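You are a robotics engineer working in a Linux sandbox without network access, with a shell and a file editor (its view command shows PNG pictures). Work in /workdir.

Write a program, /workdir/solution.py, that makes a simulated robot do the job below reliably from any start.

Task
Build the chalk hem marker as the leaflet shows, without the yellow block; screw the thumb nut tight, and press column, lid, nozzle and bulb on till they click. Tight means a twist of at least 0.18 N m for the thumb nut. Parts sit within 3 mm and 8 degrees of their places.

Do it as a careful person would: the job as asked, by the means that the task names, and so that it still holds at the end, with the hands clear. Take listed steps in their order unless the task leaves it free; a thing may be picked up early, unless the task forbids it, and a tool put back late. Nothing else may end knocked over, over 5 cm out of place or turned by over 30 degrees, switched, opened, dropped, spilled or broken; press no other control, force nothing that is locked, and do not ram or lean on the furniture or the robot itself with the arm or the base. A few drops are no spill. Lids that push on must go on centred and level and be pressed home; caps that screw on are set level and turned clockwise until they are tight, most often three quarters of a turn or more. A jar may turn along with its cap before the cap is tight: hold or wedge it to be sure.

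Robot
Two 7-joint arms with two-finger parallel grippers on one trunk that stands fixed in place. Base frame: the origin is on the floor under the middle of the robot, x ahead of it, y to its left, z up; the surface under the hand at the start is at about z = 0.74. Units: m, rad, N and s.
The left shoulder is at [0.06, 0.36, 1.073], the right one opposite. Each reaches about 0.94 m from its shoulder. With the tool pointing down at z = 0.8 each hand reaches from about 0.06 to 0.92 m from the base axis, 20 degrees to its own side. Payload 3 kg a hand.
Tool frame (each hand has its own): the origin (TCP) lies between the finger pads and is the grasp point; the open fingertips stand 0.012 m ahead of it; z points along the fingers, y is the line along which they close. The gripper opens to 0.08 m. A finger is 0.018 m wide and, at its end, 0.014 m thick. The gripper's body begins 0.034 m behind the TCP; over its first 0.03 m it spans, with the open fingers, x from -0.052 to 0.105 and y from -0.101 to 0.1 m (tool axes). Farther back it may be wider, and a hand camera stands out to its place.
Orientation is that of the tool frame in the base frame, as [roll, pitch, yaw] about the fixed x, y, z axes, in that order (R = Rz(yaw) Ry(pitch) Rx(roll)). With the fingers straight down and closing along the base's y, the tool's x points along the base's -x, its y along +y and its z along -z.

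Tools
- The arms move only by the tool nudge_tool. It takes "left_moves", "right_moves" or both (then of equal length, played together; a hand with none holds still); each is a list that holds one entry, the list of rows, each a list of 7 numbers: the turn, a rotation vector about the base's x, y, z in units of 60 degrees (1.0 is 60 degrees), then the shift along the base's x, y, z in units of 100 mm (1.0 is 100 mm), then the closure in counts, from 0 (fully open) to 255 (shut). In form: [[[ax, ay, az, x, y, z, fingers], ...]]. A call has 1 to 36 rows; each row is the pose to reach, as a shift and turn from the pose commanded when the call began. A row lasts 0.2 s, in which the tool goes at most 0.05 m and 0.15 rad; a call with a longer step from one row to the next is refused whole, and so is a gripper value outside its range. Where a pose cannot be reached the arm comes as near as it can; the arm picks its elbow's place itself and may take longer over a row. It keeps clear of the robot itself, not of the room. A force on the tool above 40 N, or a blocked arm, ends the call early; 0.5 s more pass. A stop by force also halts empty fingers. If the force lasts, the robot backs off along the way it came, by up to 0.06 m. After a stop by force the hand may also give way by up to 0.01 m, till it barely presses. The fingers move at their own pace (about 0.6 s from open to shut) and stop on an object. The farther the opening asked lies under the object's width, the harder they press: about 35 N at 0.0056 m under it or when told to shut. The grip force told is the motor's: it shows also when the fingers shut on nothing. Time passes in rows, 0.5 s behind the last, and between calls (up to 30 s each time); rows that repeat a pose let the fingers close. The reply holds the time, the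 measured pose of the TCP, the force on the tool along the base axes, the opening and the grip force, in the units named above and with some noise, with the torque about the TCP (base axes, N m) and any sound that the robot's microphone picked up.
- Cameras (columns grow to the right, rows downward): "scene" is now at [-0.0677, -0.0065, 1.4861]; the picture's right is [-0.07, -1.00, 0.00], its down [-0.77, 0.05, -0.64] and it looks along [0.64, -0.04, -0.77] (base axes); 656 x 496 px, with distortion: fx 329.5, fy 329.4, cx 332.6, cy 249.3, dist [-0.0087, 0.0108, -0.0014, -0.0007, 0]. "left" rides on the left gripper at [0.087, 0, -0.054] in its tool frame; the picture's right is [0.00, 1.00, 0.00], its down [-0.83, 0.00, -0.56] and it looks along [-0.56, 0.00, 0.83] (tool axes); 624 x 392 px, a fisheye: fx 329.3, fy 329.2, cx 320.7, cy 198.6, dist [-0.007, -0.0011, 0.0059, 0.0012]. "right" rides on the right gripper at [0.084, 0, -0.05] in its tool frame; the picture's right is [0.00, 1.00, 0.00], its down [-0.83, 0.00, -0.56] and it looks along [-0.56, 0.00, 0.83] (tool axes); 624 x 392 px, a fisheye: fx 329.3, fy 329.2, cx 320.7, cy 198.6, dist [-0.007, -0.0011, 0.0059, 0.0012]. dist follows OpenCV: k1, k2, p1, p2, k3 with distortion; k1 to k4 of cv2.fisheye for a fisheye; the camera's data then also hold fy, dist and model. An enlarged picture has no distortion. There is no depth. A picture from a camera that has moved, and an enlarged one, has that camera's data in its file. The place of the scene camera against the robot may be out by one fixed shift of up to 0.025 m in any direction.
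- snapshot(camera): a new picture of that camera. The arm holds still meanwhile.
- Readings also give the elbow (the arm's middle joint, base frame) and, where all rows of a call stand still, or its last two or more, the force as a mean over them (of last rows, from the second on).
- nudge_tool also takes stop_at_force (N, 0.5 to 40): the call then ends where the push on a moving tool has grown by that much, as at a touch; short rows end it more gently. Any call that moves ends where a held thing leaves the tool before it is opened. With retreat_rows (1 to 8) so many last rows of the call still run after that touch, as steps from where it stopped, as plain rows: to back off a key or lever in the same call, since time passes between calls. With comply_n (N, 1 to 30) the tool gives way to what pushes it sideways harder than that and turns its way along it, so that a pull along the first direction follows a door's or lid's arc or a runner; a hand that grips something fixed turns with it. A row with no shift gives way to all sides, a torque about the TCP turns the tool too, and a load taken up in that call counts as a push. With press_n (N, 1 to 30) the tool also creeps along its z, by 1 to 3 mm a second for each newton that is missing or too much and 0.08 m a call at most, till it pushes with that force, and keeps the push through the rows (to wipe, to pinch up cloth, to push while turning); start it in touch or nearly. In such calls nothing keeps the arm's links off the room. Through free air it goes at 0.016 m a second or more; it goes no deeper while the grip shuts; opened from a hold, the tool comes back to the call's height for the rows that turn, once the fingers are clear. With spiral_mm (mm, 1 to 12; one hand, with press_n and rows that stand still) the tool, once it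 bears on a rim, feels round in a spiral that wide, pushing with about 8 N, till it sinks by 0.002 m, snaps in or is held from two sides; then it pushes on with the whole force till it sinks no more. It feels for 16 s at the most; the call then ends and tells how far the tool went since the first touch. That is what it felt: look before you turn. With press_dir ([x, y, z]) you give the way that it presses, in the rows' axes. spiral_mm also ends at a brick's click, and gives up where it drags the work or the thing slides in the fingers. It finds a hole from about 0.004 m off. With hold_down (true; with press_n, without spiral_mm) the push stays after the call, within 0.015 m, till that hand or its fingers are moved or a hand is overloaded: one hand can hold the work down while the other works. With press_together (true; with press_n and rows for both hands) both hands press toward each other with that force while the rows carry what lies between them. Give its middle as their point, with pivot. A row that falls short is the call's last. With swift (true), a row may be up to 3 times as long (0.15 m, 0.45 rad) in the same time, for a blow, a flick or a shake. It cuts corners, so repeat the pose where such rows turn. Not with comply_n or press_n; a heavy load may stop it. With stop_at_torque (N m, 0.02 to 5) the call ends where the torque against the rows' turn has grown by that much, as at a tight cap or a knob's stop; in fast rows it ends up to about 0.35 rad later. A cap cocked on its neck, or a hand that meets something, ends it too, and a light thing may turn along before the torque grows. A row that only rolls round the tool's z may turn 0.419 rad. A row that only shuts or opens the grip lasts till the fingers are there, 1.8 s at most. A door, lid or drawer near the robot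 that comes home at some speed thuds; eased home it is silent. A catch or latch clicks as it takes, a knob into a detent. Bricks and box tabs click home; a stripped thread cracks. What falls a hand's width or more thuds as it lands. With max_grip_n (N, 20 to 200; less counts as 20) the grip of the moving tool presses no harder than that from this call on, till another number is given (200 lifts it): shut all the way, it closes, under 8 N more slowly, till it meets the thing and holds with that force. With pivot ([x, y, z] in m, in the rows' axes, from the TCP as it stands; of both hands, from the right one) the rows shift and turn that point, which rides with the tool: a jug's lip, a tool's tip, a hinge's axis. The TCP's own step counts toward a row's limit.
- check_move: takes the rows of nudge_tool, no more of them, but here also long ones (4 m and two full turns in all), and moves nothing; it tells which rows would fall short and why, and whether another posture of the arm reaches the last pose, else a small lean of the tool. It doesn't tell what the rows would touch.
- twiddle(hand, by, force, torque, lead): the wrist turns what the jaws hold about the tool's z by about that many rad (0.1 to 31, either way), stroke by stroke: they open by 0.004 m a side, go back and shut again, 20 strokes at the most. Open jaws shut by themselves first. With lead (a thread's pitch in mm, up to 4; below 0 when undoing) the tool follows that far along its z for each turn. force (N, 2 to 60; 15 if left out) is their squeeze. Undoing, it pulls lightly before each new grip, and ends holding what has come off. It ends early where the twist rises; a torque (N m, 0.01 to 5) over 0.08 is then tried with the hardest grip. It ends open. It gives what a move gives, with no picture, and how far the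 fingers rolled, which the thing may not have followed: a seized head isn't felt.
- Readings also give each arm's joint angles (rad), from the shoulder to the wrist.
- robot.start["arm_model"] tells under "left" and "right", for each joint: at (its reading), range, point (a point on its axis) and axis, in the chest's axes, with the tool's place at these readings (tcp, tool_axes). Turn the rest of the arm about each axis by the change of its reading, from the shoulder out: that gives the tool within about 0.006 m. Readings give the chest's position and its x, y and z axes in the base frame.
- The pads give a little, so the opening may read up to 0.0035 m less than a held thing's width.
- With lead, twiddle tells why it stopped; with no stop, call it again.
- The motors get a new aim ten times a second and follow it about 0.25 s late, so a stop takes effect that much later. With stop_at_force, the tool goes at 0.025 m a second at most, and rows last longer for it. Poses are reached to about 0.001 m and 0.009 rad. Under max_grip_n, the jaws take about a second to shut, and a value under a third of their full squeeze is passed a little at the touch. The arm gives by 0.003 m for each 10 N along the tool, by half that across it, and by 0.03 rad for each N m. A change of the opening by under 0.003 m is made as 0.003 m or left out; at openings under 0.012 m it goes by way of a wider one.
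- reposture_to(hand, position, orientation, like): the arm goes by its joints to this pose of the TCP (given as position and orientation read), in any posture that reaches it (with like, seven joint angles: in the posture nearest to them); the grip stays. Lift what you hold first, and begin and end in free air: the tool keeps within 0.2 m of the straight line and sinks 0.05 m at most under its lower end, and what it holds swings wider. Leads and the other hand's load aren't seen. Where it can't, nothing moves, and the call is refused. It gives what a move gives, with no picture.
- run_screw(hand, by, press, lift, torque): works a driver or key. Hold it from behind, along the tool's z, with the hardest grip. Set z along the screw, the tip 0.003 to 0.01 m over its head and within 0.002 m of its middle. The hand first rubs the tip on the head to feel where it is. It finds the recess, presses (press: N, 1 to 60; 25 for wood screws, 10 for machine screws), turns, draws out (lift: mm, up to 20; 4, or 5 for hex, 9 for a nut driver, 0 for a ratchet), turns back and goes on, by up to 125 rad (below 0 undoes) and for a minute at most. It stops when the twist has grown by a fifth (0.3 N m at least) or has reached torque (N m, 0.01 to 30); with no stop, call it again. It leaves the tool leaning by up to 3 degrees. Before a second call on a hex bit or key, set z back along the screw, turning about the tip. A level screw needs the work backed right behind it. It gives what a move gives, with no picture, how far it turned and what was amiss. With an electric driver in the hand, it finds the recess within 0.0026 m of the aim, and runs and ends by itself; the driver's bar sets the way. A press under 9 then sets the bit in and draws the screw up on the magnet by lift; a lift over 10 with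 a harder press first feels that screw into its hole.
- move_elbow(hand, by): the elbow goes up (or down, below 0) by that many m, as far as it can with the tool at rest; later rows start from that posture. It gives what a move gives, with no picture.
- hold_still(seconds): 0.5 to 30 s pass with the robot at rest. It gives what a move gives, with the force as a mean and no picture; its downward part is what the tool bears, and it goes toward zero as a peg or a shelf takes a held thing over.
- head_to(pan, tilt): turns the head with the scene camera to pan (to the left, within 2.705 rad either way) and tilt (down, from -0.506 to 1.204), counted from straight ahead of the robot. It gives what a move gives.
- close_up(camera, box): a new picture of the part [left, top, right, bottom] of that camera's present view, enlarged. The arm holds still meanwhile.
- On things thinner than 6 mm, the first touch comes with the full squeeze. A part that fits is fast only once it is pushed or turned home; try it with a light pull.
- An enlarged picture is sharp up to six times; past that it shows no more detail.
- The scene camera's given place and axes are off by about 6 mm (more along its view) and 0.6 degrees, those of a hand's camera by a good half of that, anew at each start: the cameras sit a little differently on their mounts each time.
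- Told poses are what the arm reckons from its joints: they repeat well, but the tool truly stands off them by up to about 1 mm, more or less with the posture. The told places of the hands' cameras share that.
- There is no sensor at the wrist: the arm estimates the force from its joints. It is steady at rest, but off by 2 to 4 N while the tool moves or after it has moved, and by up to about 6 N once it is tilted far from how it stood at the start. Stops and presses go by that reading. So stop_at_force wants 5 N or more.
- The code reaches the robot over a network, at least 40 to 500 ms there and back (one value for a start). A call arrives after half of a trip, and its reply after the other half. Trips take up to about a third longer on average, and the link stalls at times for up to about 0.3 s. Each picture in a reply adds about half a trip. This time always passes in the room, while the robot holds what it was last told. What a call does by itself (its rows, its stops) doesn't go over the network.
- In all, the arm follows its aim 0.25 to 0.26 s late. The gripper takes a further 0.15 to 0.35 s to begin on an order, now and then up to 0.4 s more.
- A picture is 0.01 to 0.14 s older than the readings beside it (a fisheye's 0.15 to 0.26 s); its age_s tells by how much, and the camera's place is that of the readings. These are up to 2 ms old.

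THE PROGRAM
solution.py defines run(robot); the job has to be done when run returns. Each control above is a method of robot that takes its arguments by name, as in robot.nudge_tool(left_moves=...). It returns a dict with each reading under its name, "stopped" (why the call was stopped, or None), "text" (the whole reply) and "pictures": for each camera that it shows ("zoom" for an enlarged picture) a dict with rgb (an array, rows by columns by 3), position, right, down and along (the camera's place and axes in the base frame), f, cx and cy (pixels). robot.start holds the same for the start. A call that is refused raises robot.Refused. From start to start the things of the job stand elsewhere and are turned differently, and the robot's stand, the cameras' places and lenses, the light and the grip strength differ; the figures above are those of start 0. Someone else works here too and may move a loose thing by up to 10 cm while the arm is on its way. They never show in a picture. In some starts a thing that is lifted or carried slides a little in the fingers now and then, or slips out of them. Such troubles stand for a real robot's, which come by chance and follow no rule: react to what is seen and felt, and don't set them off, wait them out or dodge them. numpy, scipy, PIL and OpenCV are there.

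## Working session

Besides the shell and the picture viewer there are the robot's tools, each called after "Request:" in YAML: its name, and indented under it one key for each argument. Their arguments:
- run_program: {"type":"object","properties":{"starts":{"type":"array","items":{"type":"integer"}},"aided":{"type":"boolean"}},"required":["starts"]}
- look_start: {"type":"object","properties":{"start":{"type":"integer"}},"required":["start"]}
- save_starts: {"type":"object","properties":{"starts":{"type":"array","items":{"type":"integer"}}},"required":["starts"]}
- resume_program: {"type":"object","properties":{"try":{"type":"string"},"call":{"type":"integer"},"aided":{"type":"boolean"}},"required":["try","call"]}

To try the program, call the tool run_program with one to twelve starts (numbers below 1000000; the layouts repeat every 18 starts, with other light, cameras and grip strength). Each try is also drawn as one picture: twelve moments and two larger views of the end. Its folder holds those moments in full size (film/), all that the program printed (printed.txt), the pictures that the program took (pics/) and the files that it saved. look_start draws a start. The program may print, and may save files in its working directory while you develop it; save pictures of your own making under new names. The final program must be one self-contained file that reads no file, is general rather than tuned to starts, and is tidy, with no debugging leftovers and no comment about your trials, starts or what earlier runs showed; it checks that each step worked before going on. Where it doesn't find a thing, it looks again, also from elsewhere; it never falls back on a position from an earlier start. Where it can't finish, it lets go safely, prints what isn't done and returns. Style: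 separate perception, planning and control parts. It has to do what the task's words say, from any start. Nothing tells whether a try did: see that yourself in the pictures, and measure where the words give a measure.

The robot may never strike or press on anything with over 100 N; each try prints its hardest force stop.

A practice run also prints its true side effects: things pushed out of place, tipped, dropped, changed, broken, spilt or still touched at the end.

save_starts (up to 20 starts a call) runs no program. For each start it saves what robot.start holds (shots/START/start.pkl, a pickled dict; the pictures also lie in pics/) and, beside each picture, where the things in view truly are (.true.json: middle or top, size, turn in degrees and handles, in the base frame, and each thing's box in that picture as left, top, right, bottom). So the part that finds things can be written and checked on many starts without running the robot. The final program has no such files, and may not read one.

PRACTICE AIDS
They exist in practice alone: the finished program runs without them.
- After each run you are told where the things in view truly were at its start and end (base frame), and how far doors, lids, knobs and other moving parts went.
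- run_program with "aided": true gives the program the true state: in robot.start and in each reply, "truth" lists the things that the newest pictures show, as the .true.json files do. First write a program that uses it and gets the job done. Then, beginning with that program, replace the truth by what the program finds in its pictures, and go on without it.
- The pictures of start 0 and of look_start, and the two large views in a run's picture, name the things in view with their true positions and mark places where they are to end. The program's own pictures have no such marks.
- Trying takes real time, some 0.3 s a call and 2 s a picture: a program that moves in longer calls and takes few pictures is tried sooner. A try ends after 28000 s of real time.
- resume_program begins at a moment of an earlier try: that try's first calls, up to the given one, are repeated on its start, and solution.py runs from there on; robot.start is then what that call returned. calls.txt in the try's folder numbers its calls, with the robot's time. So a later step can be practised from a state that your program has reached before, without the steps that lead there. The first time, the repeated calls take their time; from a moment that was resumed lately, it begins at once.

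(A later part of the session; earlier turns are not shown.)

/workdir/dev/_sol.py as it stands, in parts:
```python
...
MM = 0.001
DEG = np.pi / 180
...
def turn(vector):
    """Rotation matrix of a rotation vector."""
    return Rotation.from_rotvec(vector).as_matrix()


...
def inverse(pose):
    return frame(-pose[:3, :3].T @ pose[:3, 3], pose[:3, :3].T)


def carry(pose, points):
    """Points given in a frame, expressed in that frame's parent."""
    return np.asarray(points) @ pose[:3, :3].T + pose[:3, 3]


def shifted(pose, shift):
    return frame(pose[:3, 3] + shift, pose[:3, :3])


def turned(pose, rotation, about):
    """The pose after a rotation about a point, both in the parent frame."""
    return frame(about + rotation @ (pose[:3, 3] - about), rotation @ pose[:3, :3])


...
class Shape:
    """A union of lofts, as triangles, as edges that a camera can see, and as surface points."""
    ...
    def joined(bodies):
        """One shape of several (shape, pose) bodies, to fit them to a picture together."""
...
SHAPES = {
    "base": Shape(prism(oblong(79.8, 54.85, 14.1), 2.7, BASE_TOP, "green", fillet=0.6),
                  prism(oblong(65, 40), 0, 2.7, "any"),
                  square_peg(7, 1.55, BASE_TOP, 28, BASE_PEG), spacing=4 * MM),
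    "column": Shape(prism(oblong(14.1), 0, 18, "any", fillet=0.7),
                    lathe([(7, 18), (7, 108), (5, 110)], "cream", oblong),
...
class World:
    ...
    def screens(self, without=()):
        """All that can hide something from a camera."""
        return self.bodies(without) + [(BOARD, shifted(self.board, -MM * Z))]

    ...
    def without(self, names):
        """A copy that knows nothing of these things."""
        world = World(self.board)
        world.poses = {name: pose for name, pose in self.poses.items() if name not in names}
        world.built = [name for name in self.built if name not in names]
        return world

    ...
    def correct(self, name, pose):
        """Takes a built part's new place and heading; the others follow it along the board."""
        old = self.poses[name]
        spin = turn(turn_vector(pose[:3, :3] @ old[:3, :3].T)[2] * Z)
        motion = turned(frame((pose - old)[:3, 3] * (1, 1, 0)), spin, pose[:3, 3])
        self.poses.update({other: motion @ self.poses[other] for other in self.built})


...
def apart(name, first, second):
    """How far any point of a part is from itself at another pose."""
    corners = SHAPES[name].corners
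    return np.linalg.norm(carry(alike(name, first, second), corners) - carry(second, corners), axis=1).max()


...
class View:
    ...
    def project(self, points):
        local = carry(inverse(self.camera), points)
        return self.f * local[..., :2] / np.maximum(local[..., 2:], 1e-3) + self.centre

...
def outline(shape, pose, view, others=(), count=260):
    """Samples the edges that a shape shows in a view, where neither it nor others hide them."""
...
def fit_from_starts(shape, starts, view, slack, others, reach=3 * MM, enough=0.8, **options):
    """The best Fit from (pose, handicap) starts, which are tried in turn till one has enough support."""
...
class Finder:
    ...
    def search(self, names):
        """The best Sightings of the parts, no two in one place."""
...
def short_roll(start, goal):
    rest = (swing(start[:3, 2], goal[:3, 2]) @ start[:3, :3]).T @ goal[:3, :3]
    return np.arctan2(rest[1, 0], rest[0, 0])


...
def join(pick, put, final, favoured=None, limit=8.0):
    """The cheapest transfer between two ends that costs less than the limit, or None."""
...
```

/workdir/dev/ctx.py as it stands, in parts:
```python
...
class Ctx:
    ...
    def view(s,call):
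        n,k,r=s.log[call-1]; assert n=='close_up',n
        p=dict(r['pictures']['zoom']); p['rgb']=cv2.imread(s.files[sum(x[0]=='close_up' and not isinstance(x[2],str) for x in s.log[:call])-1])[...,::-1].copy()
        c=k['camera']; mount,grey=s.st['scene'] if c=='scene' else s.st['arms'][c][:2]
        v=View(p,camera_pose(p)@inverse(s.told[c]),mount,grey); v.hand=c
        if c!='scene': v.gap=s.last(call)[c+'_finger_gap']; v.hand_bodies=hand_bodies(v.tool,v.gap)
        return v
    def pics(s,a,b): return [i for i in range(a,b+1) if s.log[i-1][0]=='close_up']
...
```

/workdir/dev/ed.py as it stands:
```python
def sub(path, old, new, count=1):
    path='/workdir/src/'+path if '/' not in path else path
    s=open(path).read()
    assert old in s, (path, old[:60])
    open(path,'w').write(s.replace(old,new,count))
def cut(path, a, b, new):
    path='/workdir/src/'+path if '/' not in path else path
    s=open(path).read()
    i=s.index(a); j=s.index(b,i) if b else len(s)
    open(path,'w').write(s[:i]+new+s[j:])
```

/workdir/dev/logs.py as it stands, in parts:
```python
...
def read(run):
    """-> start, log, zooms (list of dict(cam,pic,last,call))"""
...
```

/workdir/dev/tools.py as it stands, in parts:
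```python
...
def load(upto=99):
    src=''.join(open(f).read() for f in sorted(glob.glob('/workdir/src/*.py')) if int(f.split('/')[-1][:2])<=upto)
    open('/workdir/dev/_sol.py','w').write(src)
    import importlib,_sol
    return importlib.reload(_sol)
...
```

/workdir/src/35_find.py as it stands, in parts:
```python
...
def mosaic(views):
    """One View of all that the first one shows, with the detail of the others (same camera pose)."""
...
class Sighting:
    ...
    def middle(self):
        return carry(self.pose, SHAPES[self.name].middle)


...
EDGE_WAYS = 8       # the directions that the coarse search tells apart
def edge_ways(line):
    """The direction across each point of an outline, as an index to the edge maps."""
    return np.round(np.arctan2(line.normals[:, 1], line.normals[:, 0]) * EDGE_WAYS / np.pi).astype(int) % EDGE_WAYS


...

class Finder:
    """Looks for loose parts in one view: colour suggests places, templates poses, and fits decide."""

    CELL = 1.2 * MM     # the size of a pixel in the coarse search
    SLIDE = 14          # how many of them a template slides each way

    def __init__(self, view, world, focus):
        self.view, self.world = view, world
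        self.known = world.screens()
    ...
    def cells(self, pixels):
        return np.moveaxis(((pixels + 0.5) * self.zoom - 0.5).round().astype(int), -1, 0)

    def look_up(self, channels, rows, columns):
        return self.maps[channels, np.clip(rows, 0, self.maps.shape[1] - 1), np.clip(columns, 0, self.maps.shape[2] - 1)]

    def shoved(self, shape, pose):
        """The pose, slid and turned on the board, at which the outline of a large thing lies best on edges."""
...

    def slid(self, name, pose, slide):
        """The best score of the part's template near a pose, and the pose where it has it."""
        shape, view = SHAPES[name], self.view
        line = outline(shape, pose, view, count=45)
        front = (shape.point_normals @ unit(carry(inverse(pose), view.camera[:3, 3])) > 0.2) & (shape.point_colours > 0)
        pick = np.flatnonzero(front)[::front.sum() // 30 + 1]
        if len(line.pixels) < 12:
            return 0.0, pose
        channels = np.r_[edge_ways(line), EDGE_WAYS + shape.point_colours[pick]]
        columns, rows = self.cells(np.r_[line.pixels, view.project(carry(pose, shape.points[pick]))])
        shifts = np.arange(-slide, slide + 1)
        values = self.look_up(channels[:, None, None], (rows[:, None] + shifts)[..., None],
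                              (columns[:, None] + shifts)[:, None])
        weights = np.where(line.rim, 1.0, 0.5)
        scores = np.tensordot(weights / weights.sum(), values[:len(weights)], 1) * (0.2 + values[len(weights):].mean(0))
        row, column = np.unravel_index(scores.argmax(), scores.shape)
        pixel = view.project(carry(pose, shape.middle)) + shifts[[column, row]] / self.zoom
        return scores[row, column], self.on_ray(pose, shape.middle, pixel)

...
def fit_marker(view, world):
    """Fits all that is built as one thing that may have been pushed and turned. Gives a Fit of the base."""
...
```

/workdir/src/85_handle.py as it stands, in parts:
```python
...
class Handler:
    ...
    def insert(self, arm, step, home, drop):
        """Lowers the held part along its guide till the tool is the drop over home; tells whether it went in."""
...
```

```bash
cd /workdir && cat src/25_parts.py | sed -n 1,78p; sed -n '/^def fit_marker/,$p' src/35_find.py; python3 dev/lg.py 023_start61 333 338 | cut -c1-400; ls runs/023_start61/d33*
```

```text
def resampled(polygon, pieces):
    """The polygon with each side cut into so many pieces, to loft it to a round outline."""
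    ends = np.roll(polygon, -1, 0)
    return np.array([a + (b - a) * k / pieces for a, b in zip(polygon, ends) for k in range(pieces)])


def square_tube(half, height, colour, fillet=0.65):
    return lathe([(half, 0), (half, height), (7.5, height), (7.5, 0)], colour, oblong, fillet=fillet, hollow=True)


def square_peg(half, chamfer, bottom, top, at):
    return lathe([(half, bottom), (half, top - chamfer), (half - chamfer, top)], "any", oblong, at=at)


def rounded_bar(half_x, half_y, bottom, top, radius, colour):
    steps = [(radius * (1 - np.sin(a * DEG)), radius * (1 - np.cos(a * DEG))) for a in (10, 35, 62, 90)]
    levels = [(inset, bottom + rise) for inset, rise in steps] + [(inset, top - rise) for inset, rise in steps[::-1]]
    return loft([(oblong(half_x - inset, half_y - inset, radius - inset), z) for inset, z in levels], colour)


# Each shape has its origin in the middle of its underside and stands as it does in the marker.
BASE_TOP = 13.1
BASE_PEG, CUP, NOZZLE_PEG, BULB_PEG = (48, 12), (-44, 4), (-44, -36), (-92, 4)
PLATE = [(-14, 19.9), (-29, 26.9), (-100.6, 20.6), (-105.5, 15.8), (-105.5, -12.2), (-56, -47.9), (-30.3, -47.9),
         (-14, -13.7)]
FAN = [(4.9, -9), (-4.9, -9), (-11.9, -33), (-11.9, -35.9), (11.9, -35.9), (11.9, -33)]
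BULB = [(8.95, 0), (8.95, 12), (7.95, 12.01), (9.55, 14), (12.5, 18), (15.7, 23), (17.8, 28), (18.9, 33),
        (19, 38), (18.15, 43), (16.5, 47), (13.5, 51), (9.3, 54), (3, 55.9)]
NOZZLE = [(resampled(oblong(half), 6), z) for half, z in ((4.4, 10), (4.4, 0), (9, 0), (9, 49))] \
    + [(np.roll(disc(radius, 24), -3, 0), z) for radius, z in ((4.15, 49), (3.45, 48.3), (3.45, 40))]
SHAPES = {
    "base": Shape(prism(oblong(79.8, 54.85, 14.1), 2.7, BASE_TOP, "green", fillet=0.6),
                  prism(oblong(65, 40), 0, 2.7, "any"),
                  square_peg(7, 1.55, BASE_TOP, 28, BASE_PEG), spacing=4 * MM),
    "column": Shape(prism(oblong(14.1), 0, 18, "any", fillet=0.7),
                    lathe([(7, 18), (7, 108), (5, 110)], "cream", oblong),
                    lathe([(3, 110), (3, 123.5), (2, 125)], "any")),
    "blue block": Shape(square_tube(13, 28, "blue")),
    "red block": Shape(square_tube(13, 14.1, "red")),
    "yellow block": Shape(square_tube(13, 20, "brass")),
    "carriage": Shape(square_tube(13.95, 30, "green", fillet=0.8),
                      prism(PLATE, 0, 5, "green", fillet=1),
                      lathe([(19.5, 5), (19.5, 15.1), (16.7, 15.1), (16.7, 5)], "green", at=CUP, hollow=True, fillet=0.5),
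                      square_peg(4, 1.2, 5, 15, NOZZLE_PEG),
                      lathe([(3.95, 5), (3.95, 12.4), (2.8, 15)], "brass", at=BULB_PEG)),
    "sleeve": Shape(square_tube(11.9, 22.1, "black")),
    "nut": Shape(loft([(resampled(disc(15.1, 12), 3), 0), (resampled(disc(15.1, 12), 3), 11.05),
                       (disc(3.3, 36), 11.05), (disc(3.3, 36), 0)], "brass", hollow=True)),
    "jar": Shape(lathe([(14.7, 0), (16, 1.6), (16, 13), (16, 27), (16, 34), (13.5, 34), (13.5, 41), (12.7, 42),
                        (10.75, 42), (10.75, 26)], ["white"] * 2 + ["blue"] + ["white"] * 5 + ["any"])),
    "sieve": Shape(lathe([(8.85, 0), (9.8, 0.95), (9.8, 13), (8.75, 13), (8.75, 10.5)], "brass")),
    "lid": Shape(lathe([(17.2, 0), (17.2, 14), (16.2, 15), (4.15, 15), (3.45, 14.3), (3.45, 8), (14, 8), (14, 0)],
                       "black", hollow=True)),
    "nozzle": Shape(loft(NOZZLE, "cream"), prism(FAN, 0, 6.1, "cream", fillet=0.9)),
    "pipe": Shape(rounded_bar(6, 27, 8, 20, 2.5, "brass"),
                  *[lathe([(1.8, 0), (2.75, 1.9), (2.75, 8)], "brass", at=(0, y)) for y in (-20, 20)]),
    "bulb": Shape(lathe(BULB, ["black"] * 2 + ["red"] * 11)),
}

FINGER = Shape(prism([(9, 0), (9, 14), (-9, 14), (-9, 0)], -6.5, 10, "black"),
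               loft([([(10.5, 14), (10.5, 26), (-10.5, 26), (-10.5, 14)], -34),
                     ([(10.3, 16), (10.3, 26), (-10.3, 26), (-10.3, 16)], -22),
                     ([(9, 8), (9, 16), (-9, 16), (-9, 8)], -6.5)], "any"))
OPEN_PADS = Shape(*[loft([(side * (oblong(8.8, thick / 2) + (0, 40.05 + thick / 2)), z)
                          for thick, z in ((8.53, -5.2), (9.77, 9.8))], "black") for side in (1, -1)])
PAD_MIDDLE, PAD_HALF = 3 * MM, 8.8 * MM     # the middle of a pad lies this far ahead of the TCP
PALM = Shape(prism(oblong(21, 102), -100, -33, "any"), spacing=20 * MM)


def finger_poses(gap):
    return [frame(side * gap / 2 * Y, np.diag([side, side, 1.0])) for side in (1, -1)]


def hand_bodies(tool, gap):
    """The parts of a hand that its own camera sees."""
    return [(FINGER, tool @ pose) for pose in finger_poses(gap)] + [(PALM, tool)]


def fit_marker(view, world):
    """Fits all that is built as one thing that may have been pushed and turned. Gives a Fit of the base."""
    base = world.poses["base"]
    whole = Shape.joined([(SHAPES[name], inverse(base) @ world.poses[name]) for name in world.built])
    starts = [(base, 0), (Finder(view, world, world.middle("base")).shoved(whole, base), 0.02)]
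    slack = [5 * MM, 5 * MM, 0.5 * MM, 0.2 * DEG, 0.2 * DEG, 6 * DEG]
    return fit_from_starts(whole, starts, view, slack, world.screens(world.built), 5 * MM, 0.7)


def fit_on_guide(step, seat, view, others):
    """The best Sighting of a part at any height along its guide."""
    slack = [2 * MM, 2 * MM, 2 * MM, 3 * DEG, 3 * DEG, 0.01 * DEG if step.symmetry == ROUND else 3 * DEG]
    poses = [fit_pose(SHAPES[step.name], shifted(seat, height * MM * Z), [view], slack, others, 3 * MM).pose
             for height in np.arange(0, step.entry + 3, 4)]
    score, pose = max(((rate(step.name, pose, view, others), pose) for pose in poses), key=lambda entry: entry[0])
    return Sighting(step.name, pose, score, score)


def calibrate_mount(views):
    """Where a hand's camera truly sits, from views of the open pads in the tool's frame. Gives a Fit of the mount."""
    told = views[0].mount
    fits = [fit_pose(OPEN_PADS, frame(depth * MM * told[:3, 2]), views, [0.006] * 6, reach=5 * MM,
                     prior=np.eye(4), pivot=told[:3, 3]) for depth in (-12, -6, 0, 6, 12)]
    best = max(fits, key=lambda fit: fit.support)
    return Fit(inverse(best.pose) @ told, best.support)


def overlap(first, second):
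    """Whether two Sightings claim the same room."""
    a, b = (carry(s.pose, SHAPES[s.name].points[::3]) for s in (first, second))
    return max(np.mean(cKDTree(p).query(q)[0] < 4 * MM) for p, q in ((a, b), (b, a))) > 0.25


def usual(name, pose):
    """A little less than 1 for a pose in which such a part is seldom found."""
    if name in ("nozzle", "bulb"):
        return 1.0 if abs(pose[2, 2]) < 0.5 or pose[2, 2] > 0.97 else 0.85
    return 1.0 if pose[2, 2] > 0.75 else 0.85


def poise(name, poses, world):
    """How well a part would rest at each pose, from 0.4 to 1: on the ground, and with its weight held."""
    shape, poses = SHAPES[name], np.array(poses)
    points = shape.probes @ poses[:, :3, :3].transpose(0, 2, 1)
    distances = world.over_ground(points + poses[:, None, :3, 3])
    gaps = distances.min(1)
    touching = distances < np.maximum(gaps, 0)[:, None] + 1.5 * MM
    arms = (points - (poses[:, :3, :3] @ shape.points.mean(0))[:, None])[..., :2] @ disc(1, 8).T
    overhang = -np.where(touching[..., None], arms, -1).max(1).min(1)
    return (1 - 0.4 * ramp(np.abs(gaps), 1 * MM, 6 * MM)) * (1 - 0.3 * ramp(overhang, 1.5 * MM, 6 * MM))


def fit_resting(name, pose, views, world):
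    """Fits a loose part near a pose; away from the board's edge it keeps close to that pose's lean."""
    shape = SHAPES[name]
    at_edge = abs(world.off_board(carry(pose, shape.middle))) < shape.radius
    tip = 8 * DEG if at_edge else 2 * DEG
    slack = [5 * MM, 5 * MM, 1.5 * MM if at_edge else 0.8 * MM, tip, tip, 12 * DEG]
    return fit_pose(shape, pose, views, slack, world.screens([name]), 2 * MM + 0.06 * shape.radius).pose


333 nudge r 1  t633.2 [0.5686, 0.0264, 0.9188] F [1.4, -0.4, 0.8] M [-0.03, 0.23, 0.28] gap 0.053 32.7  
334 nudge r 6  t635.0 [0.5681, 0.0263, 0.9059] F [2.4, 0.7, 0.3] M [-0.24, 0.26, 0.32] gap 0.053 33.3  
335 nudge r 9 {'stop_at_force': 8} t636.9 [0.5689, 0.027, 0.9004] F [1.3, 0.5, 0.4] M [-0.25, 0.17, 0.25] gap 0.053 32.5  {'stopped': "stopped in row 6 (right hand): the force on the tool changed by as much as was asked; the commanded pose now lies on the row's line, as far along as the tool got"}
336 nudge r 3 {'press_n': 10, 'press_dir': [0, 0, -1], 'spiral_mm': 4} t654.5 [0.5681, 0.027, 0.8925] F [2.5, 0.0, 9.0] M [-0.31, 0.32, 0.15] gap 0.053 33.4  {'the right tool went since the first touch': [-0.0004, 0.0001, 0.0]}
337 nudge r 2 {'max_grip_n': 200} t656.3 [0.5681, 0.0269, 0.8925] F [2.3, 1.0, 1.3] M [-0.26, 0.33, 0.18] gap 0.0612 0.0  
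338 nudge r 7  t658.3 [0.5669, 0.027, 0.9301] F [0.8, 0.2, 1.2] M [-0.32, 0.18, 0.08] gap 0.0612 0.0  
runs/023_start61/d331_55.jpg
runs/023_start61/d332_56.jpg
runs/023_start61/d339_57.jpg
```

```bash
cd /workdir && cat > dev/t51.py <<'EOF'
import glob,re,pickle,sys
rows=[]
for r in sorted(sum([glob.glob('runs/%s_*'%a) for a in sys.argv[1:]],[])):
    try: L=open(r+'/notes.txt').read().splitlines()
    except: continue
    st,log=pickle.load(open(r+'/log.pkl','rb')); part=None
    for i,l in enumerate(L):
        if '=====' in l: part=l.split('=====')[1].split('t=')[0].strip()
        if ' feel ' in l:
            c=int(l[1:l.index(']')]); prev=L[i-1].split(); cur=l.split()
            dt=log[c-1][2]['clock']-log[c-2][2]['clock']
            txt=re.search(r"hand\): ([^;']*)",l); went=re.search(r"touch': (\[[^\]]*\])",l)
            rows.append((part,r[5:],c,' '.join(prev[1:6]),' '.join(cur[2:5]),round(dt),txt and txt.group(1)[:28],went and went.group(1)))
for x in sorted(rows): print(*x)
EOF
python3 dev/t51.py 021 023
```

```text
blue block 021_start40 62 down True d-0.7 -0.1 90.1 d-2.2 0.3 43.6 9 it sank and bears again, or  [-0.0016, 0.0006, 0.0]
blue block 021_start45 56 down True d0.2 0.3 92.3 d-0.2 1.6 43.6 6 it sank and bears again, or  [-0.001, 0.0014, -0.0485]
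blue block 021_start46 69 down True d0.5 -0.2 90.2 d-0.1 -0.7 43.3 6 it sank and bears again, or  [-0.0006, -0.0007, -0.0465]
blue block 021_start47 61 down True d0.5 -0.5 89.9 d-0.0 -1.6 44.3 4 it sank and bears again, or  [-0.0003, -0.001, -0.0456]
blue block 023_start54 56 down True d1.2 0.1 51.6 d2.0 -0.6 42.4 6 it sank and bears again, or  [0.0008, -0.0006, -0.0001]
blue block 023_start56 58 down True d0.9 -0.6 91.0 d0.5 0.5 45.2 5 it sank and bears again, or  [-0.0002, 0.0006, -0.0453]
blue block 023_start58 55 down True d0.3 -0.1 91.6 d-0.7 1.2 46.4 6 it sank and bears again, or  [-0.0012, 0.0015, -0.045]
blue block 023_start62 63 down True d0.4 -0.3 91.3 d-1.9 1.0 45.5 7 it sank and bears again, or  [-0.0021, 0.0016, -0.0454]
blue block 023_start63 64 down True d0.0 -0.4 91.3 d-1.2 -0.7 45.4 5 it sank and bears again, or  [-0.001, -0.0004, -0.0455]
bulb 021_start36 371 down True d-0.4 1.2 11.3 d2.0 -0.6 3.2 6 it sank and bears again, or  [0.0023, -0.0017, -0.0083]
bulb 021_start38 492 down True d-0.3 0.8 10.2 d0.5 -1.4 1.4 5 it sank and bears again, or  [0.0008, -0.0022, -0.0086]
bulb 021_start43 374 down True d1.0 -0.1 10.8 d-1.9 2.7 2.2 8 it sank and bears again, or  [-0.0027, 0.0029, -0.0086]
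bulb 021_start47 368 down True d0.4 -0.1 11.3 d-1.4 -1.1 2.3 4 it sank and bears again, or  [-0.0019, -0.001, -0.0086]
bulb 023_start60 396 down True d0.6 -0.1 11.0 d-2.6 -3.0 2.8 8 it sank and bears again, or  [-0.0033, -0.003, -0.0082]
bulb 023_start60 407 down True d0.6 -0.4 11.0 d-2.8 -2.6 2.7 7 it sank and bears again, or  [-0.0032, -0.0025, -0.0082]
bulb 023_start61 361 down True d0.1 0.1 9.0 d-0.8 1.8 0.6 5 it sank and bears again, or  [-0.0012, 0.0017, -0.0084]
bulb 023_start63 377 down True d0.7 -0.1 11.0 d-2.3 -0.0 2.1 5 it sank and bears again, or  [-0.0027, 0.0002, -0.0086]
carriage 021_start37 207 down True d0.5 -0.3 27.5 d1.1 -1.3 -0.5 7 it sank and bears again, or  [0.0005, -0.0009, -0.0281]
carriage 021_start40 103 down True d0.8 0.1 48.5 d0.3 -0.1 0.3 5 it sank and bears again, or  [-0.0004, -0.0005, -0.0481]
carriage 021_start46 109 down True d0.9 -0.4 50.1 d-1.2 -3.4 0.5 6 it sank and bears again, or  [-0.002, -0.0028, -0.0496]
carriage 023_start62 110 down True d-0.5 0.3 48.4 d3.5 4.1 1.1 17 it sank and bears again, or  [0.0041, 0.0037, 0.0]
column 023_start57 36 down True d-0.3 -0.5 12.2 d-0.8 -2.8 -0.1 18 None [-0.0008, -0.0021, -0.0014]
column 023_start62 38 down True d0.1 -0.3 13.6 d0.7 0.2 1.8 3 it sank and bears again, or  [0.0003, 0.0004, -0.0116]
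lid 021_start36 293 down True d-0.2 0.1 7.8 d0.7 0.9 0.6 6 it sank and bears again, or  [0.0003, 0.0013, -0.0007]
lid 021_start52 255 down True d0.6 0.5 7.9 d-1.6 1.7 0.9 8 it sank and bears again, or  [-0.002, 0.001, -0.0065]
nozzle 021_start36 326 down True d-0.5 -0.0 5.5 d0.1 1.7 4.5 7 it sank and bears again, or  [0.0004, 0.0015, -0.0007]
nozzle 021_start38 449 down True d-0.8 0.2 5.3 d-2.2 2.6 3.7 9 it sank and bears again, or  [-0.0016, 0.0018, -0.0017]
nozzle 021_start46 319 down True d0.1 -0.1 5.9 d2.6 -1.5 0.5 12 it sank and bears again, or  [0.0026, -0.0011, -0.0054]
nozzle 021_start47 322 down True d0.4 -0.0 5.2 d2.4 0.3 0.2 10 it sank and bears again, or  [0.002, 0.0005, -0.0051]
nozzle 021_start59 302 down True d-0.0 -0.2 5.3 d-1.3 -1.6 4.7 6 it sank and bears again, or  [-0.0011, -0.0015, -0.0007]
nozzle 023_start54 308 down True d-0.4 0.1 9.5 d0.6 -1.2 0.3 13 it sank and bears again, or  [0.0009, -0.0016, -0.0066]
nozzle 023_start55 304 down True d-0.3 0.1 5.1 d1.5 2.3 3.5 9 it sank and bears again, or  [0.0016, 0.002, -0.0016]
nozzle 023_start56 313 down True d-0.1 0.2 5.2 d4.5 -0.4 0.0 12 it sank and bears again, or  [0.0046, -0.0007, -0.0054]
nozzle 023_start57 339 down True d-0.1 -0.1 5.3 d0.0 1.6 3.5 7 it sank and bears again, or  [0.0, 0.0017, -0.0013]
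nozzle 023_start58 455 down True d-0.2 0.1 8.0 d-0.2 -0.2 5.2 2 it sank and bears again, or  [-0.0001, -0.0001, -0.002]
nozzle 023_start60 331 down True d-0.0 -0.0 5.1 d-1.8 -0.6 3.9 9 it sank and bears again, or  [-0.0014, -0.0004, -0.0007]
nozzle 023_start61 311 down True d1.0 0.4 9.3 d2.6 1.2 3.7 10 it sank and bears again, or  [0.0016, 0.0011, -0.0032]
nozzle 023_start62 347 down True d0.4 -0.0 5.5 d-0.2 1.6 4.2 9 it sank and bears again, or  [-0.0007, 0.0016, -0.0014]
nozzle 023_start66 297 down True d-0.1 -0.4 9.2 d-1.1 1.1 1.7 11 it sank and bears again, or  [-0.0011, 0.0012, -0.0049]
nut 021_start38 128 down True d0.3 0.3 14.1 d1.9 -1.4 7.0 4 it sank and bears again, or  [0.0017, -0.0015, -0.0072]
nut 021_start40 149 down True d0.0 0.2 12.6 d-0.1 -6.3 5.5 11 it sank and bears again, or  [-0.0002, -0.0063, -0.0071]
nut 021_start46 148 down True d0.8 0.0 12.7 d-1.3 -0.9 5.5 5 it sank and bears again, or  [-0.0023, -0.0008, -0.0072]
nut 021_start47 141 down True d0.5 0.3 12.6 d-8.3 -8.4 6.6 13 None [-0.0079, -0.0082, 0.0008]
nut 023_start55 137 down True d1.1 0.3 12.9 d0.0 0.3 6.7 6 it sank and bears again, or  [-0.0007, 0.0002, -0.006]
nut 023_start57 145 down True d-0.3 -0.7 12.1 d-2.0 -1.2 5.0 5 it sank and bears again, or  [-0.0017, -0.0004, -0.0073]
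nut 023_start58 139 down True d0.4 -0.0 14.3 d-0.8 1.8 7.3 6 it sank and bears again, or  [-0.0012, 0.0019, -0.0072]
nut 023_start61 136 down True d0.1 -0.0 12.3 d-0.8 0.4 5.3 3 it sank and bears again, or  [-0.0009, 0.0007, -0.0069]
nut 023_start63 147 down True d-0.1 0.1 13.8 d-0.5 0.4 7.2 3 it sank and bears again, or  [-0.0007, 0.0004, -0.0065]
pipe 021_start46 345 down True d0.3 0.8 8.6 d0.9 -1.3 -0.1 5 it sank and bears again, or  [0.0005, -0.0022, -0.0084]
pipe 023_start56 333 down True d0.6 0.8 9.6 d1.0 0.6 0.3 5 it sank and bears again, or  [0.0005, 0.0002, -0.0087]
pipe 023_start61 336 down True d0.9 0.5 5.4 d0.1 0.5 -2.5 18 None [-0.0004, 0.0001, 0.0]
red block 021_start40 81 down True d0.2 -0.2 63.1 d-1.0 0.5 27.8 6 it sank and bears again, or  [-0.0012, 0.0011, -0.0353]
red block 021_start45 79 down True d0.4 0.3 62.7 d-0.2 1.3 26.0 5 it sank and bears again, or  [-0.0007, 0.001, -0.0367]
red block 021_start46 86 down True d0.6 -0.5 61.9 d-2.2 -0.6 27.3 7 it sank and bears again, or  [-0.0025, 0.0, 0.0]
red block 021_start47 78 down True d0.4 0.1 63.8 d-0.4 0.2 29.5 5 it sank and bears again, or  [-0.001, 0.0001, -0.0341]
red block 023_start57 79 down True d-0.3 -0.7 61.9 d-1.0 -0.6 27.4 7 it sank and bears again, or  [-0.0014, 0.0004, 0.0]
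red block 023_start58 73 down True d0.1 -0.0 63.3 d-0.5 1.2 29.7 6 it sank and bears again, or  [-0.0008, 0.0013, -0.0334]
red block 023_start62 88 down True d0.2 -0.1 63.8 d-0.8 0.5 30.0 6 it sank and bears again, or  [-0.0013, 0.0006, -0.0335]
red block 023_start63 87 down True d0.6 -0.0 63.8 d-0.9 -1.5 28.1 7 it sank and bears again, or  [-0.0014, -0.0014, -0.0356]
sleeve 021_start40 125 down True d-0.1 -0.4 17.3 d0.6 -5.4 -0.2 8 it sank and bears again, or  [0.0005, -0.0054, 0.0003]
sleeve 023_start55 119 down True d0.3 0.1 18.8 d-0.5 -0.8 -0.1 6 it sank and bears again, or  [-0.0009, -0.0009, -0.0187]
sleeve 023_start62 148 down True d0.1 0.1 18.5 d-2.2 0.3 7.6 4 it sank and bears again, or  [-0.0021, 0.0002, -0.0107]
sleeve 023_start62 150 down True d-2.2 0.2 7.5 d-5.8 0.9 1.9 13 it sank and bears again, or  [-0.0039, 0.0005, -0.0054]
```

```bash
cd /workdir && cat > dev/t52.py <<'EOF'
"""final truth offsets relative to base"""
import pickle,glob,sys,numpy as np
for r in sorted(sum([glob.glob('runs/%s_*'%a) for a in sys.argv[1:]],[])):
    try: st,log=pickle.load(open(r+'/log.pkl','rb'))
    except: continue
    T={}
    for n,k,q in log:
        if isinstance(q,dict) and q.get('truth'): T.update({x['name']:x for x in q['truth']})
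    if T['puffer bulb']['centre'][2]<0.84: continue
    b=T['hem marker base']; a=np.radians(b['yaw']); R=np.array([[np.cos(a),np.sin(a)],[-np.sin(a),np.cos(a)]])
    w=lambda v,m:(v+m/2)%m-m/2
    print(r[5:],'yaw',[int(w(T[n]['yaw']-b['yaw'],m)) for n,m in (('scale column',90),('blue gauge block',90),('red gauge block',90),('marker carriage',360),('top sleeve',90),('fan nozzle',360),('feed pipe',180))],
       'xy',*[(R@(np.array(T[n]['centre'][:2])-b['centre'][:2])*1e3).round().astype(int).tolist() for n in ('thumb nut','jar lid','fan nozzle','feed pipe','puffer bulb')])
EOF
python3 dev/t52.py 019 020 021 023
```

```text
019_start19 yaw [0, 0, 0, -1, 0, -1, -3] xy [48, 12] [4, 17] [3, -37] [4, -3] [-44, 17]
019_start20 yaw [0, 0, -1, 0, -3, 0, 1] xy [49, 12] [4, 17] [4, -37] [4, -3] [-43, 16]
019_start22 yaw [0, 0, 0, 0, 0, -1, -1] xy [49, 12] [4, 15] [4, -38] [4, -5] [-44, 16]
019_start25 yaw [0, 0, 0, 0, 0, 0, -2] xy [48, 13] [4, 16] [4, -38] [5, -4] [-44, 17]
019_start26 yaw [0, -2, 0, 0, 0, 0, 0] xy [48, 13] [4, 17] [4, -37] [4, -4] [-44, 16]
019_start28 yaw [-1, -1, -1, -2, -1, -1, -1] xy [48, 12] [4, 17] [3, -36] [5, -2] [-44, 18]
019_start29 yaw [-1, -1, -1, -1, -1, -1, -2] xy [48, 12] [4, 16] [3, -37] [4, -4] [-44, 17]
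019_start33 yaw [1, 0, 1, 0, 0, 1, 0] xy [48, 12] [5, 16] [5, -38] [4, -5] [-44, 15]
020_start18 yaw [0, 0, -1, -1, -3, -1, -3] xy [48, 12] [5, 16] [3, -37] [3, -4] [-44, 17]
020_start21 yaw [0, 0, -1, -1, -4, 0, 0] xy [48, 12] [4, 17] [4, -36] [3, -3] [-44, 17]
020_start24 yaw [0, 0, -1, -1, -4, -1, 1] xy [48, 12] [3, 17] [3, -37] [3, -4] [-44, 17]
020_start30 yaw [1, -1, -1, 0, -1, 1, 2] xy [48, 12] [3, 17] [4, -37] [4, -3] [-44, 17]
020_start31 yaw [-1, -1, -1, -1, -3, -2, -3] xy [48, 12] [4, 17] [3, -37] [3, -2] [-44, 17]
020_start32 yaw [0, 0, 0, 0, 0, -2, 2] xy [48, 12] [3, 16] [4, -38] [4, -4] [-44, 16]
020_start35 yaw [0, 0, -1, 0, -1, -1, 0] xy [48, 12] [4, 16] [4, -37] [4, -3] [-44, 17]
020_start42 yaw [0, 0, 0, -1, -1, 0, 0] xy [48, 12] [5, 17] [4, -37] [4, -4] [-44, 17]
021_start36 yaw [0, 0, 0, 0, -4, -1, -1] xy [48, 12] [4, 17] [4, -36] [4, -2] [-44, 17]
021_start37 yaw [0, 0, 0, 0, 0, 0, 0] xy [48, 12] [3, 16] [4, -38] [3, -5] [-44, 16]
021_start38 yaw [1, 1, 1, 0, 0, 0, -2] xy [47, 12] [4, 16] [3, -38] [3, -4] [-44, 16]
021_start40 yaw [0, 0, -1, -1, -1, -1, 0] xy [47, 12] [3, 17] [3, -37] [3, -3] [-44, 17]
021_start43 yaw [0, 0, 0, 0, 0, 0, 0] xy [47, 12] [4, 15] [4, -38] [3, -4] [-44, 16]
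021_start45 yaw [0, 0, 0, 0, 0, 0, 0] xy [48, 12] [4, 17] [4, -37] [3, -3] [-44, 16]
021_start46 yaw [0, 0, -1, -1, -1, -2, -1] xy [48, 12] [4, 18] [3, -36] [5, -2] [-44, 18]
021_start47 yaw [0, 0, -1, 0, 0, 0, -1] xy [48, 11] [4, 17] [4, -37] [4, -3] [-44, 16]
021_start52 yaw [0, 0, 0, -1, -1, -1, 0] xy [48, 11] [4, 16] [4, -37] [4, -3] [-44, 17]
021_start59 yaw [0, 0, 0, 0, -1, 0, 1] xy [48, 12] [4, 16] [5, -38] [5, -3] [-44, 16]
023_start54 yaw [0, -1, -1, -1, -1, -1, -1] xy [48, 11] [5, 16] [4, -37] [4, -4] [-43, 16]
023_start55 yaw [0, 0, 0, -1, -1, 0, -2] xy [48, 12] [3, 17] [3, -37] [3, -3] [-45, 17]
023_start56 yaw [0, 0, 0, -1, -2, 0, -2] xy [48, 12] [4, 17] [3, -36] [3, -2] [-44, 17]
023_start57 yaw [0, -1, -1, -1, -1, -2, -3] xy [48, 12] [4, 17] [2, -36] [3, -3] [-44, 18]
023_start58 yaw [0, 1, 1, 0, 0, 0, 0] xy [47, 12] [4, 16] [4, -38] [4, -4] [-44, 15]
023_start60 yaw [0, 1, 0, 0, 0, 1, 0] xy [48, 12] [5, 16] [4, -38] [4, -5] [-44, 15]
023_start61 yaw [0, -1, -1, -1, -1, -7, 0] xy [48, 12] [4, 17] [3, -38] [4, -4] [-43, 16]
023_start62 yaw [0, 0, -1, 0, -1, -1, 1] xy [48, 12] [4, 16] [3, -38] [4, -5] [-44, 16]
023_start63 yaw [0, 0, -1, -1, -5, -1, 0] xy [48, 11] [3, 18] [3, -37] [2, -3] [-44, 18]
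023_start66 yaw [0, 1, 0, 0, 0, 0, -1] xy [48, 12] [4, 16] [4, -37] [3, -4] [-44, 16]
```

```bash
cd /workdir && cat dev/t46.py; sed -n '/^def fit_from_starts/,/^def /p' src/30_fit.py | head -30; grep -h "refresh" runs/02[0-3]_*/notes.txt | awk '{print $3}' | sort -n | tr '\n' ' '; grep -h "\] marker" runs/023_*/notes.txt | awk '{print $3}' | sort -n | tr '\n' ' '
```

```text
import sys,time,re,glob; sys.path.insert(0,'dev')
from ctx import *
rng=np.random.default_rng(0)
for run in sorted(glob.glob('runs/021_*')):
    run=run[5:]
    notes=open('runs/%s/notes.txt'%run).read()
    call=int(re.findall(r'\[(\d+)\] marker',notes[:notes.index('===== jar')])[-1])
    c=Ctx(run,'jar'); v=c.view(call); true=c.world.poses['base'].copy(); c.world.built.remove('nut')
    out=[]
    for k in range(4):
        w=c.world.without([]); d=rng.uniform(-1,1,3)*(.022,.022,18*DEG)*(k>0)
        w.correct('base',turned(shifted(true,np.r_[d[:2],0]),turn(d[2]*Z),true[:3,3]))
        t=time.time(); f=fit_marker(v,w)
        out.append('%.2f/%.1f'%(f.support,apart('base',f.pose,true)/MM))
    print(run,out,'%.1fs'%(time.time()-t))
def fit_from_starts(shape, starts, view, slack, others, reach=3 * MM, enough=0.8, **options):
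    """The best Fit from (pose, handicap) starts, which are tried in turn till one has enough support."""
    best, worth = None, -1
    for pose, handicap in starts:
        fit = fit_pose(shape, pose, [view], slack, others, reach, **options)
        if fit.support - handicap > worth:
            best, worth = fit, fit.support - handicap
        if worth > enough:
            break
    return best


0.12 0.19 0.2 0.65 0.66 0.68 0.72 0.76 0.81 0.83 0.84 0.84 0.84 0.85 0.85 0.86 0.87 0.87 0.88 0.88 0.89 0.9 0.9 0.93 0.94 0.94 0.94 0.95 0.95 0.95 0.95 0.95 0.95 0.95 0.95 0.96 0.96 0.96 0.96 0.97 0.26 0.26 0.26 0.6 0.63 0.63 0.66 0.67 0.67 0.67 0.69 0.71 0.72 0.72 0.72 0.72 0.73 0.73 0.73 0.73 0.75 0.77 0.78 0.79 0.79 0.8 0.82 0.84 0.85 0.85 
```

```bash
cd /workdir && export OMP_NUM_THREADS=1 OPENBLAS_NUM_THREADS=1 && python3 - <<'EOF'
import sys; sys.path.insert(0,'dev')
from ed import *
cut('35_find.py','''    def look_up(self, channels, rows, columns):''','''    def slid(self''','''    def shoved(self, shape, pose, yaws, stride=1):
        """For each turn of a large thing on the board, the pose at which its outline lies best on edges; the best first.

        It is slid by up to 30 strides of a cell each way.
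        """
        maps = np.array([cv2.dilate(edges, np.ones((stride, stride))) for edges in self.maps[:EDGE_WAYS]])
        steps = np.arange(-30, 31) * stride * self.CELL
        shifts, found = np.array([(x, y, 0) for x in steps for y in steps]), [(0, pose)]
        for yaw in yaws:
            start = turned(pose, turn(yaw * DEG * Z), carry(pose, shape.middle))
            line = outline(shape, start, self.view, count=70)
            if len(line.points):
                columns, rows = self.cells(self.view.project(carry(start, line.points)[:, None] + shifts))
                scores = look_up(maps, edge_ways(line)[:, None], rows, columns).mean(0)
                found.append((scores.max(), shifted(start, shifts[scores.argmax()])))
        return [pose for _, pose in sorted(found, key=lambda entry: -entry[0])]

''')
sub('35_find.py','''        values = self.look_up(channels[:, None, None], (rows[:, None] + shifts)[..., None],
                              (columns[:, None] + shifts)[:, None])''','''        values = look_up(self.maps, channels[:, None, None], (rows[:, None] + shifts)[..., None],
                         (columns[:, None] + shifts)[:, None])''')
sub('35_find.py','''class Finder:''','''def look_up(maps, channels, rows, columns):
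    return maps[channels, np.clip(rows, 0, maps.shape[1] - 1), np.clip(columns, 0, maps.shape[2] - 1)]


class Finder:''')
cut('35_find.py','''def fit_marker(view, world):''','''def fit_on_guide''','''def fit_marker(view, world):
    """Fits all that is built as one thing that may have been pushed and turned. Gives a Fit of the base."""
    base, finder = world.poses["base"], Finder(view, world, world.middle("base"))
    whole = Shape.joined([(SHAPES[name], inverse(base) @ world.poses[name]) for name in world.built])
    slack = [5 * MM, 5 * MM, 0.5 * MM, 0.2 * DEG, 0.2 * DEG, 6 * DEG]

    def starts():
        yield base, 0
        yield finder.shoved(whole, base, range(-24, 25, 2))[0], 0.02
        for rough in finder.shoved(whole, base, range(-180, 180, 4), 3)[:6]:
            yield finder.shoved(whole, rough, range(-6, 7, 2))[0], 0.08 + 0.02 * abs(short_roll(base, rough))

    return fit_from_starts(whole, starts(), view, slack, world.screens(world.built), 5 * MM, 0.62)


''')
EOF
./build.sh dev/tail.py; cat > dev/t53.py <<'EOF'
"""fit_marker, wide, in scene overviews"""
import sys,time,re,glob; sys.path.insert(0,'dev')
from ctx import *
rng=np.random.default_rng(0)
for run in sorted(glob.glob('runs/02[013]_*')):
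    run=run[5:]
    part=None
    for l in open('runs/%s/notes.txt'%run):
        if '=====' in l: part=l.split('=====')[1].split('t=')[0].strip()
        if '] refresh' in l and part and float(l.split()[2])>0.5:
            call=int(l[1:l.index(']')]); c=Ctx(run,part); calls=[k for k in c.pics(call-8,call) if c.log[k-1][1]['camera']=='scene']
            v=mosaic([c.view(k) for k in calls]); c.world.poses.pop(part,None)
            f0=fit_marker(v,c.world); true=f0.pose; out=['%.2f/%.1f |'%(f0.support,apart('base',true,c.world.poses['base'])/MM)]; c.world.correct('base',true)
            t=time.time()
            for k in range(3):
                w=c.world.without([]); d=rng.uniform(-1,1,3)*(.075,.075,(30,60,180)[k]*DEG)
                w.correct('base',turned(shifted(true,np.r_[d[:2],0]),turn(d[2]*Z),true[:3,3]))
                f=fit_marker(v,w); out.append('%.2f/%.1f'%(f.support,apart('base',f.pose,true)/MM))
            print(run,part,*out,'%.1fs'%((time.time()-t)/3),flush=True)
EOF
timeout 570 python3 dev/t53.py
```

```text
020_start23 pipe 0.87/1.5 | 0.86/0.1 0.87/0.0 0.85/0.1 0.9s
020_start23 pipe 0.86/1.6 | 0.87/0.1 0.86/0.0 0.87/0.1 1.4s
020_start23 pipe 0.85/1.4 | 0.87/0.1 0.85/0.1 0.87/0.2 1.1s
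020_start23 pipe 0.85/1.4 | 0.85/0.0 0.87/0.3 0.86/0.2 1.6s
020_start23 pipe 0.87/1.5 | 0.84/0.2 0.84/0.2 0.86/0.0 1.2sTraceback (most recent call last):
  File "/workdir/dev/t53.py", line 8, in <module>
    for l in open('runs/%s/notes.txt'%run):
             ~~~~^^^^^^^^^^^^^^^^^^^^^^^^^
FileNotFoundError: [Errno 2] No such file or directory: 'runs/020_start27/notes.txt'
```

```bash
cd /workdir && export OMP_NUM_THREADS=1 OPENBLAS_NUM_THREADS=1 && sed -i "s#for run in sorted(glob.glob('runs/02\[013\]_\*')):#for run in sorted(p[:-10] for p in glob.glob('runs/02[013]_*/notes.txt') if 'start23' not in p):#" dev/t53.py && timeout 570 python3 dev/t53.py 2>&1 | tail -42; timeout 200 python3 dev/t46.py
```

```text
020_start31 jar 0.81/24.6 | 0.80/0.3 0.81/0.2 0.81/0.1 0.9s
020_start32 carriage 0.92/2.9 | 0.91/0.1 0.92/0.1 0.92/0.1 1.5s
020_start34 column 0.97/0.6 | 0.98/0.1 0.97/0.0 0.82/182.8 0.9s
020_start34 column 0.98/0.6 | 0.98/0.0 0.97/0.1 0.97/0.1 1.6s
020_start34 carriage 0.85/2.2 | 0.86/0.1 0.86/0.1 0.85/0.0 1.2s
020_start34 nut 0.87/5.3 | 0.88/0.3 0.87/0.1 0.87/0.1 1.5s
020_start34 nozzle 0.85/1.0 | 0.85/0.2 0.86/0.2 0.86/0.2 1.4s
020_start34 bulb 0.86/1.5 | 0.86/0.2 0.83/0.2 0.83/0.2 1.2s
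020_start34 bulb 0.86/1.5 | 0.83/0.2 0.86/0.1 0.86/0.1 1.5s
020_start34 bulb 0.85/1.5 | 0.86/0.2 0.86/0.2 0.87/0.2 0.8s
020_start34 bulb 0.85/1.4 | 0.84/0.1 0.83/0.1 0.86/0.1 1.5s
020_start34 bulb 0.84/1.4 | 0.86/0.2 0.86/0.2 0.84/0.1 1.5s
020_start41 pipe 0.86/1.0 | 0.86/0.0 0.86/0.0 0.86/0.2 1.4s
020_start41 pipe 0.84/0.9 | 0.84/0.1 0.84/0.2 0.84/0.1 1.3s
020_start41 pipe 0.85/0.9 | 0.85/0.1 0.84/0.3 0.85/0.0 1.1s
020_start41 pipe 0.84/1.1 | 0.84/0.0 0.84/0.0 0.84/0.0 1.4s
020_start41 pipe 0.85/1.2 | 0.85/0.0 0.84/0.3 0.85/0.2 1.5s
021_start37 blue block 0.94/1.3 | 0.95/0.0 0.94/0.0 0.94/0.0 1.3s
021_start37 blue block 0.94/1.5 | 0.94/0.0 0.94/0.0 0.94/0.0 1.7s
021_start38 nut 0.83/58.1 | 0.85/0.1 0.82/0.1 0.83/0.1 1.5s
021_start43 jar 0.82/0.9 | 0.85/0.0 0.82/0.0 0.83/0.0 1.4s
021_start45 sieve 0.90/2.0 | 0.91/0.1 0.90/0.2 0.90/0.2 1.5s
023_start57 pipe 0.90/2.0 | 0.90/0.0 0.91/0.1 0.91/0.0 1.4s
023_start58 nut 0.70/76.4 | 0.70/0.0 0.69/0.1 0.69/0.1 1.8s
023_start58 sieve 0.87/1.0 | 0.87/0.0 0.87/0.1 0.88/0.1 1.4s
023_start60 red block 0.89/1.7 | 0.89/0.0 0.89/0.0 0.87/0.1 0.9s
023_start60 bulb 0.81/1.2 | 0.82/0.1 0.80/0.3 0.81/0.3 1.3s
023_start61 nozzle 0.82/1.3 | 0.82/0.1 0.82/0.0 0.82/0.1 1.2s
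023_start62 sleeve 0.78/7.6 | 0.75/0.6 0.75/0.7 0.75/6.2 1.4s
023_start63 blue block 0.93/1.3 | 0.93/0.0 0.93/0.0 0.94/0.1 1.2s
021_start36 ['0.76/0.5', '0.76/0.5', '0.74/0.4', '0.74/0.4'] 0.3s
021_start37 ['0.78/0.2', '0.78/0.2', '0.77/0.2', '0.77/0.3'] 0.3s
021_start38 ['0.65/0.3', '0.67/0.1', '0.65/0.3', '0.67/0.1'] 0.3s
021_start40 ['0.76/0.2', '0.76/0.1', '0.76/0.2', '0.77/0.3'] 0.3s
021_start43 ['0.72/0.2', '0.72/0.3', '0.72/0.2', '0.70/0.3'] 0.3s
021_start45 ['0.81/0.2', '0.82/0.2', '0.80/0.2', '0.81/0.2'] 0.3s
021_start46 ['0.62/0.2', '0.64/0.3', '0.64/0.3', '0.64/0.3'] 1.9s
021_start47 ['0.72/0.2', '0.72/0.4', '0.71/0.4', '0.72/0.2'] 0.3s
021_start52 ['0.74/0.3', '0.75/0.3', '0.75/0.3', '0.74/0.3'] 0.3s
021_start59 ['0.75/0.4', '0.75/0.6', '0.75/0.6', '0.75/0.5'] 0.3s
```

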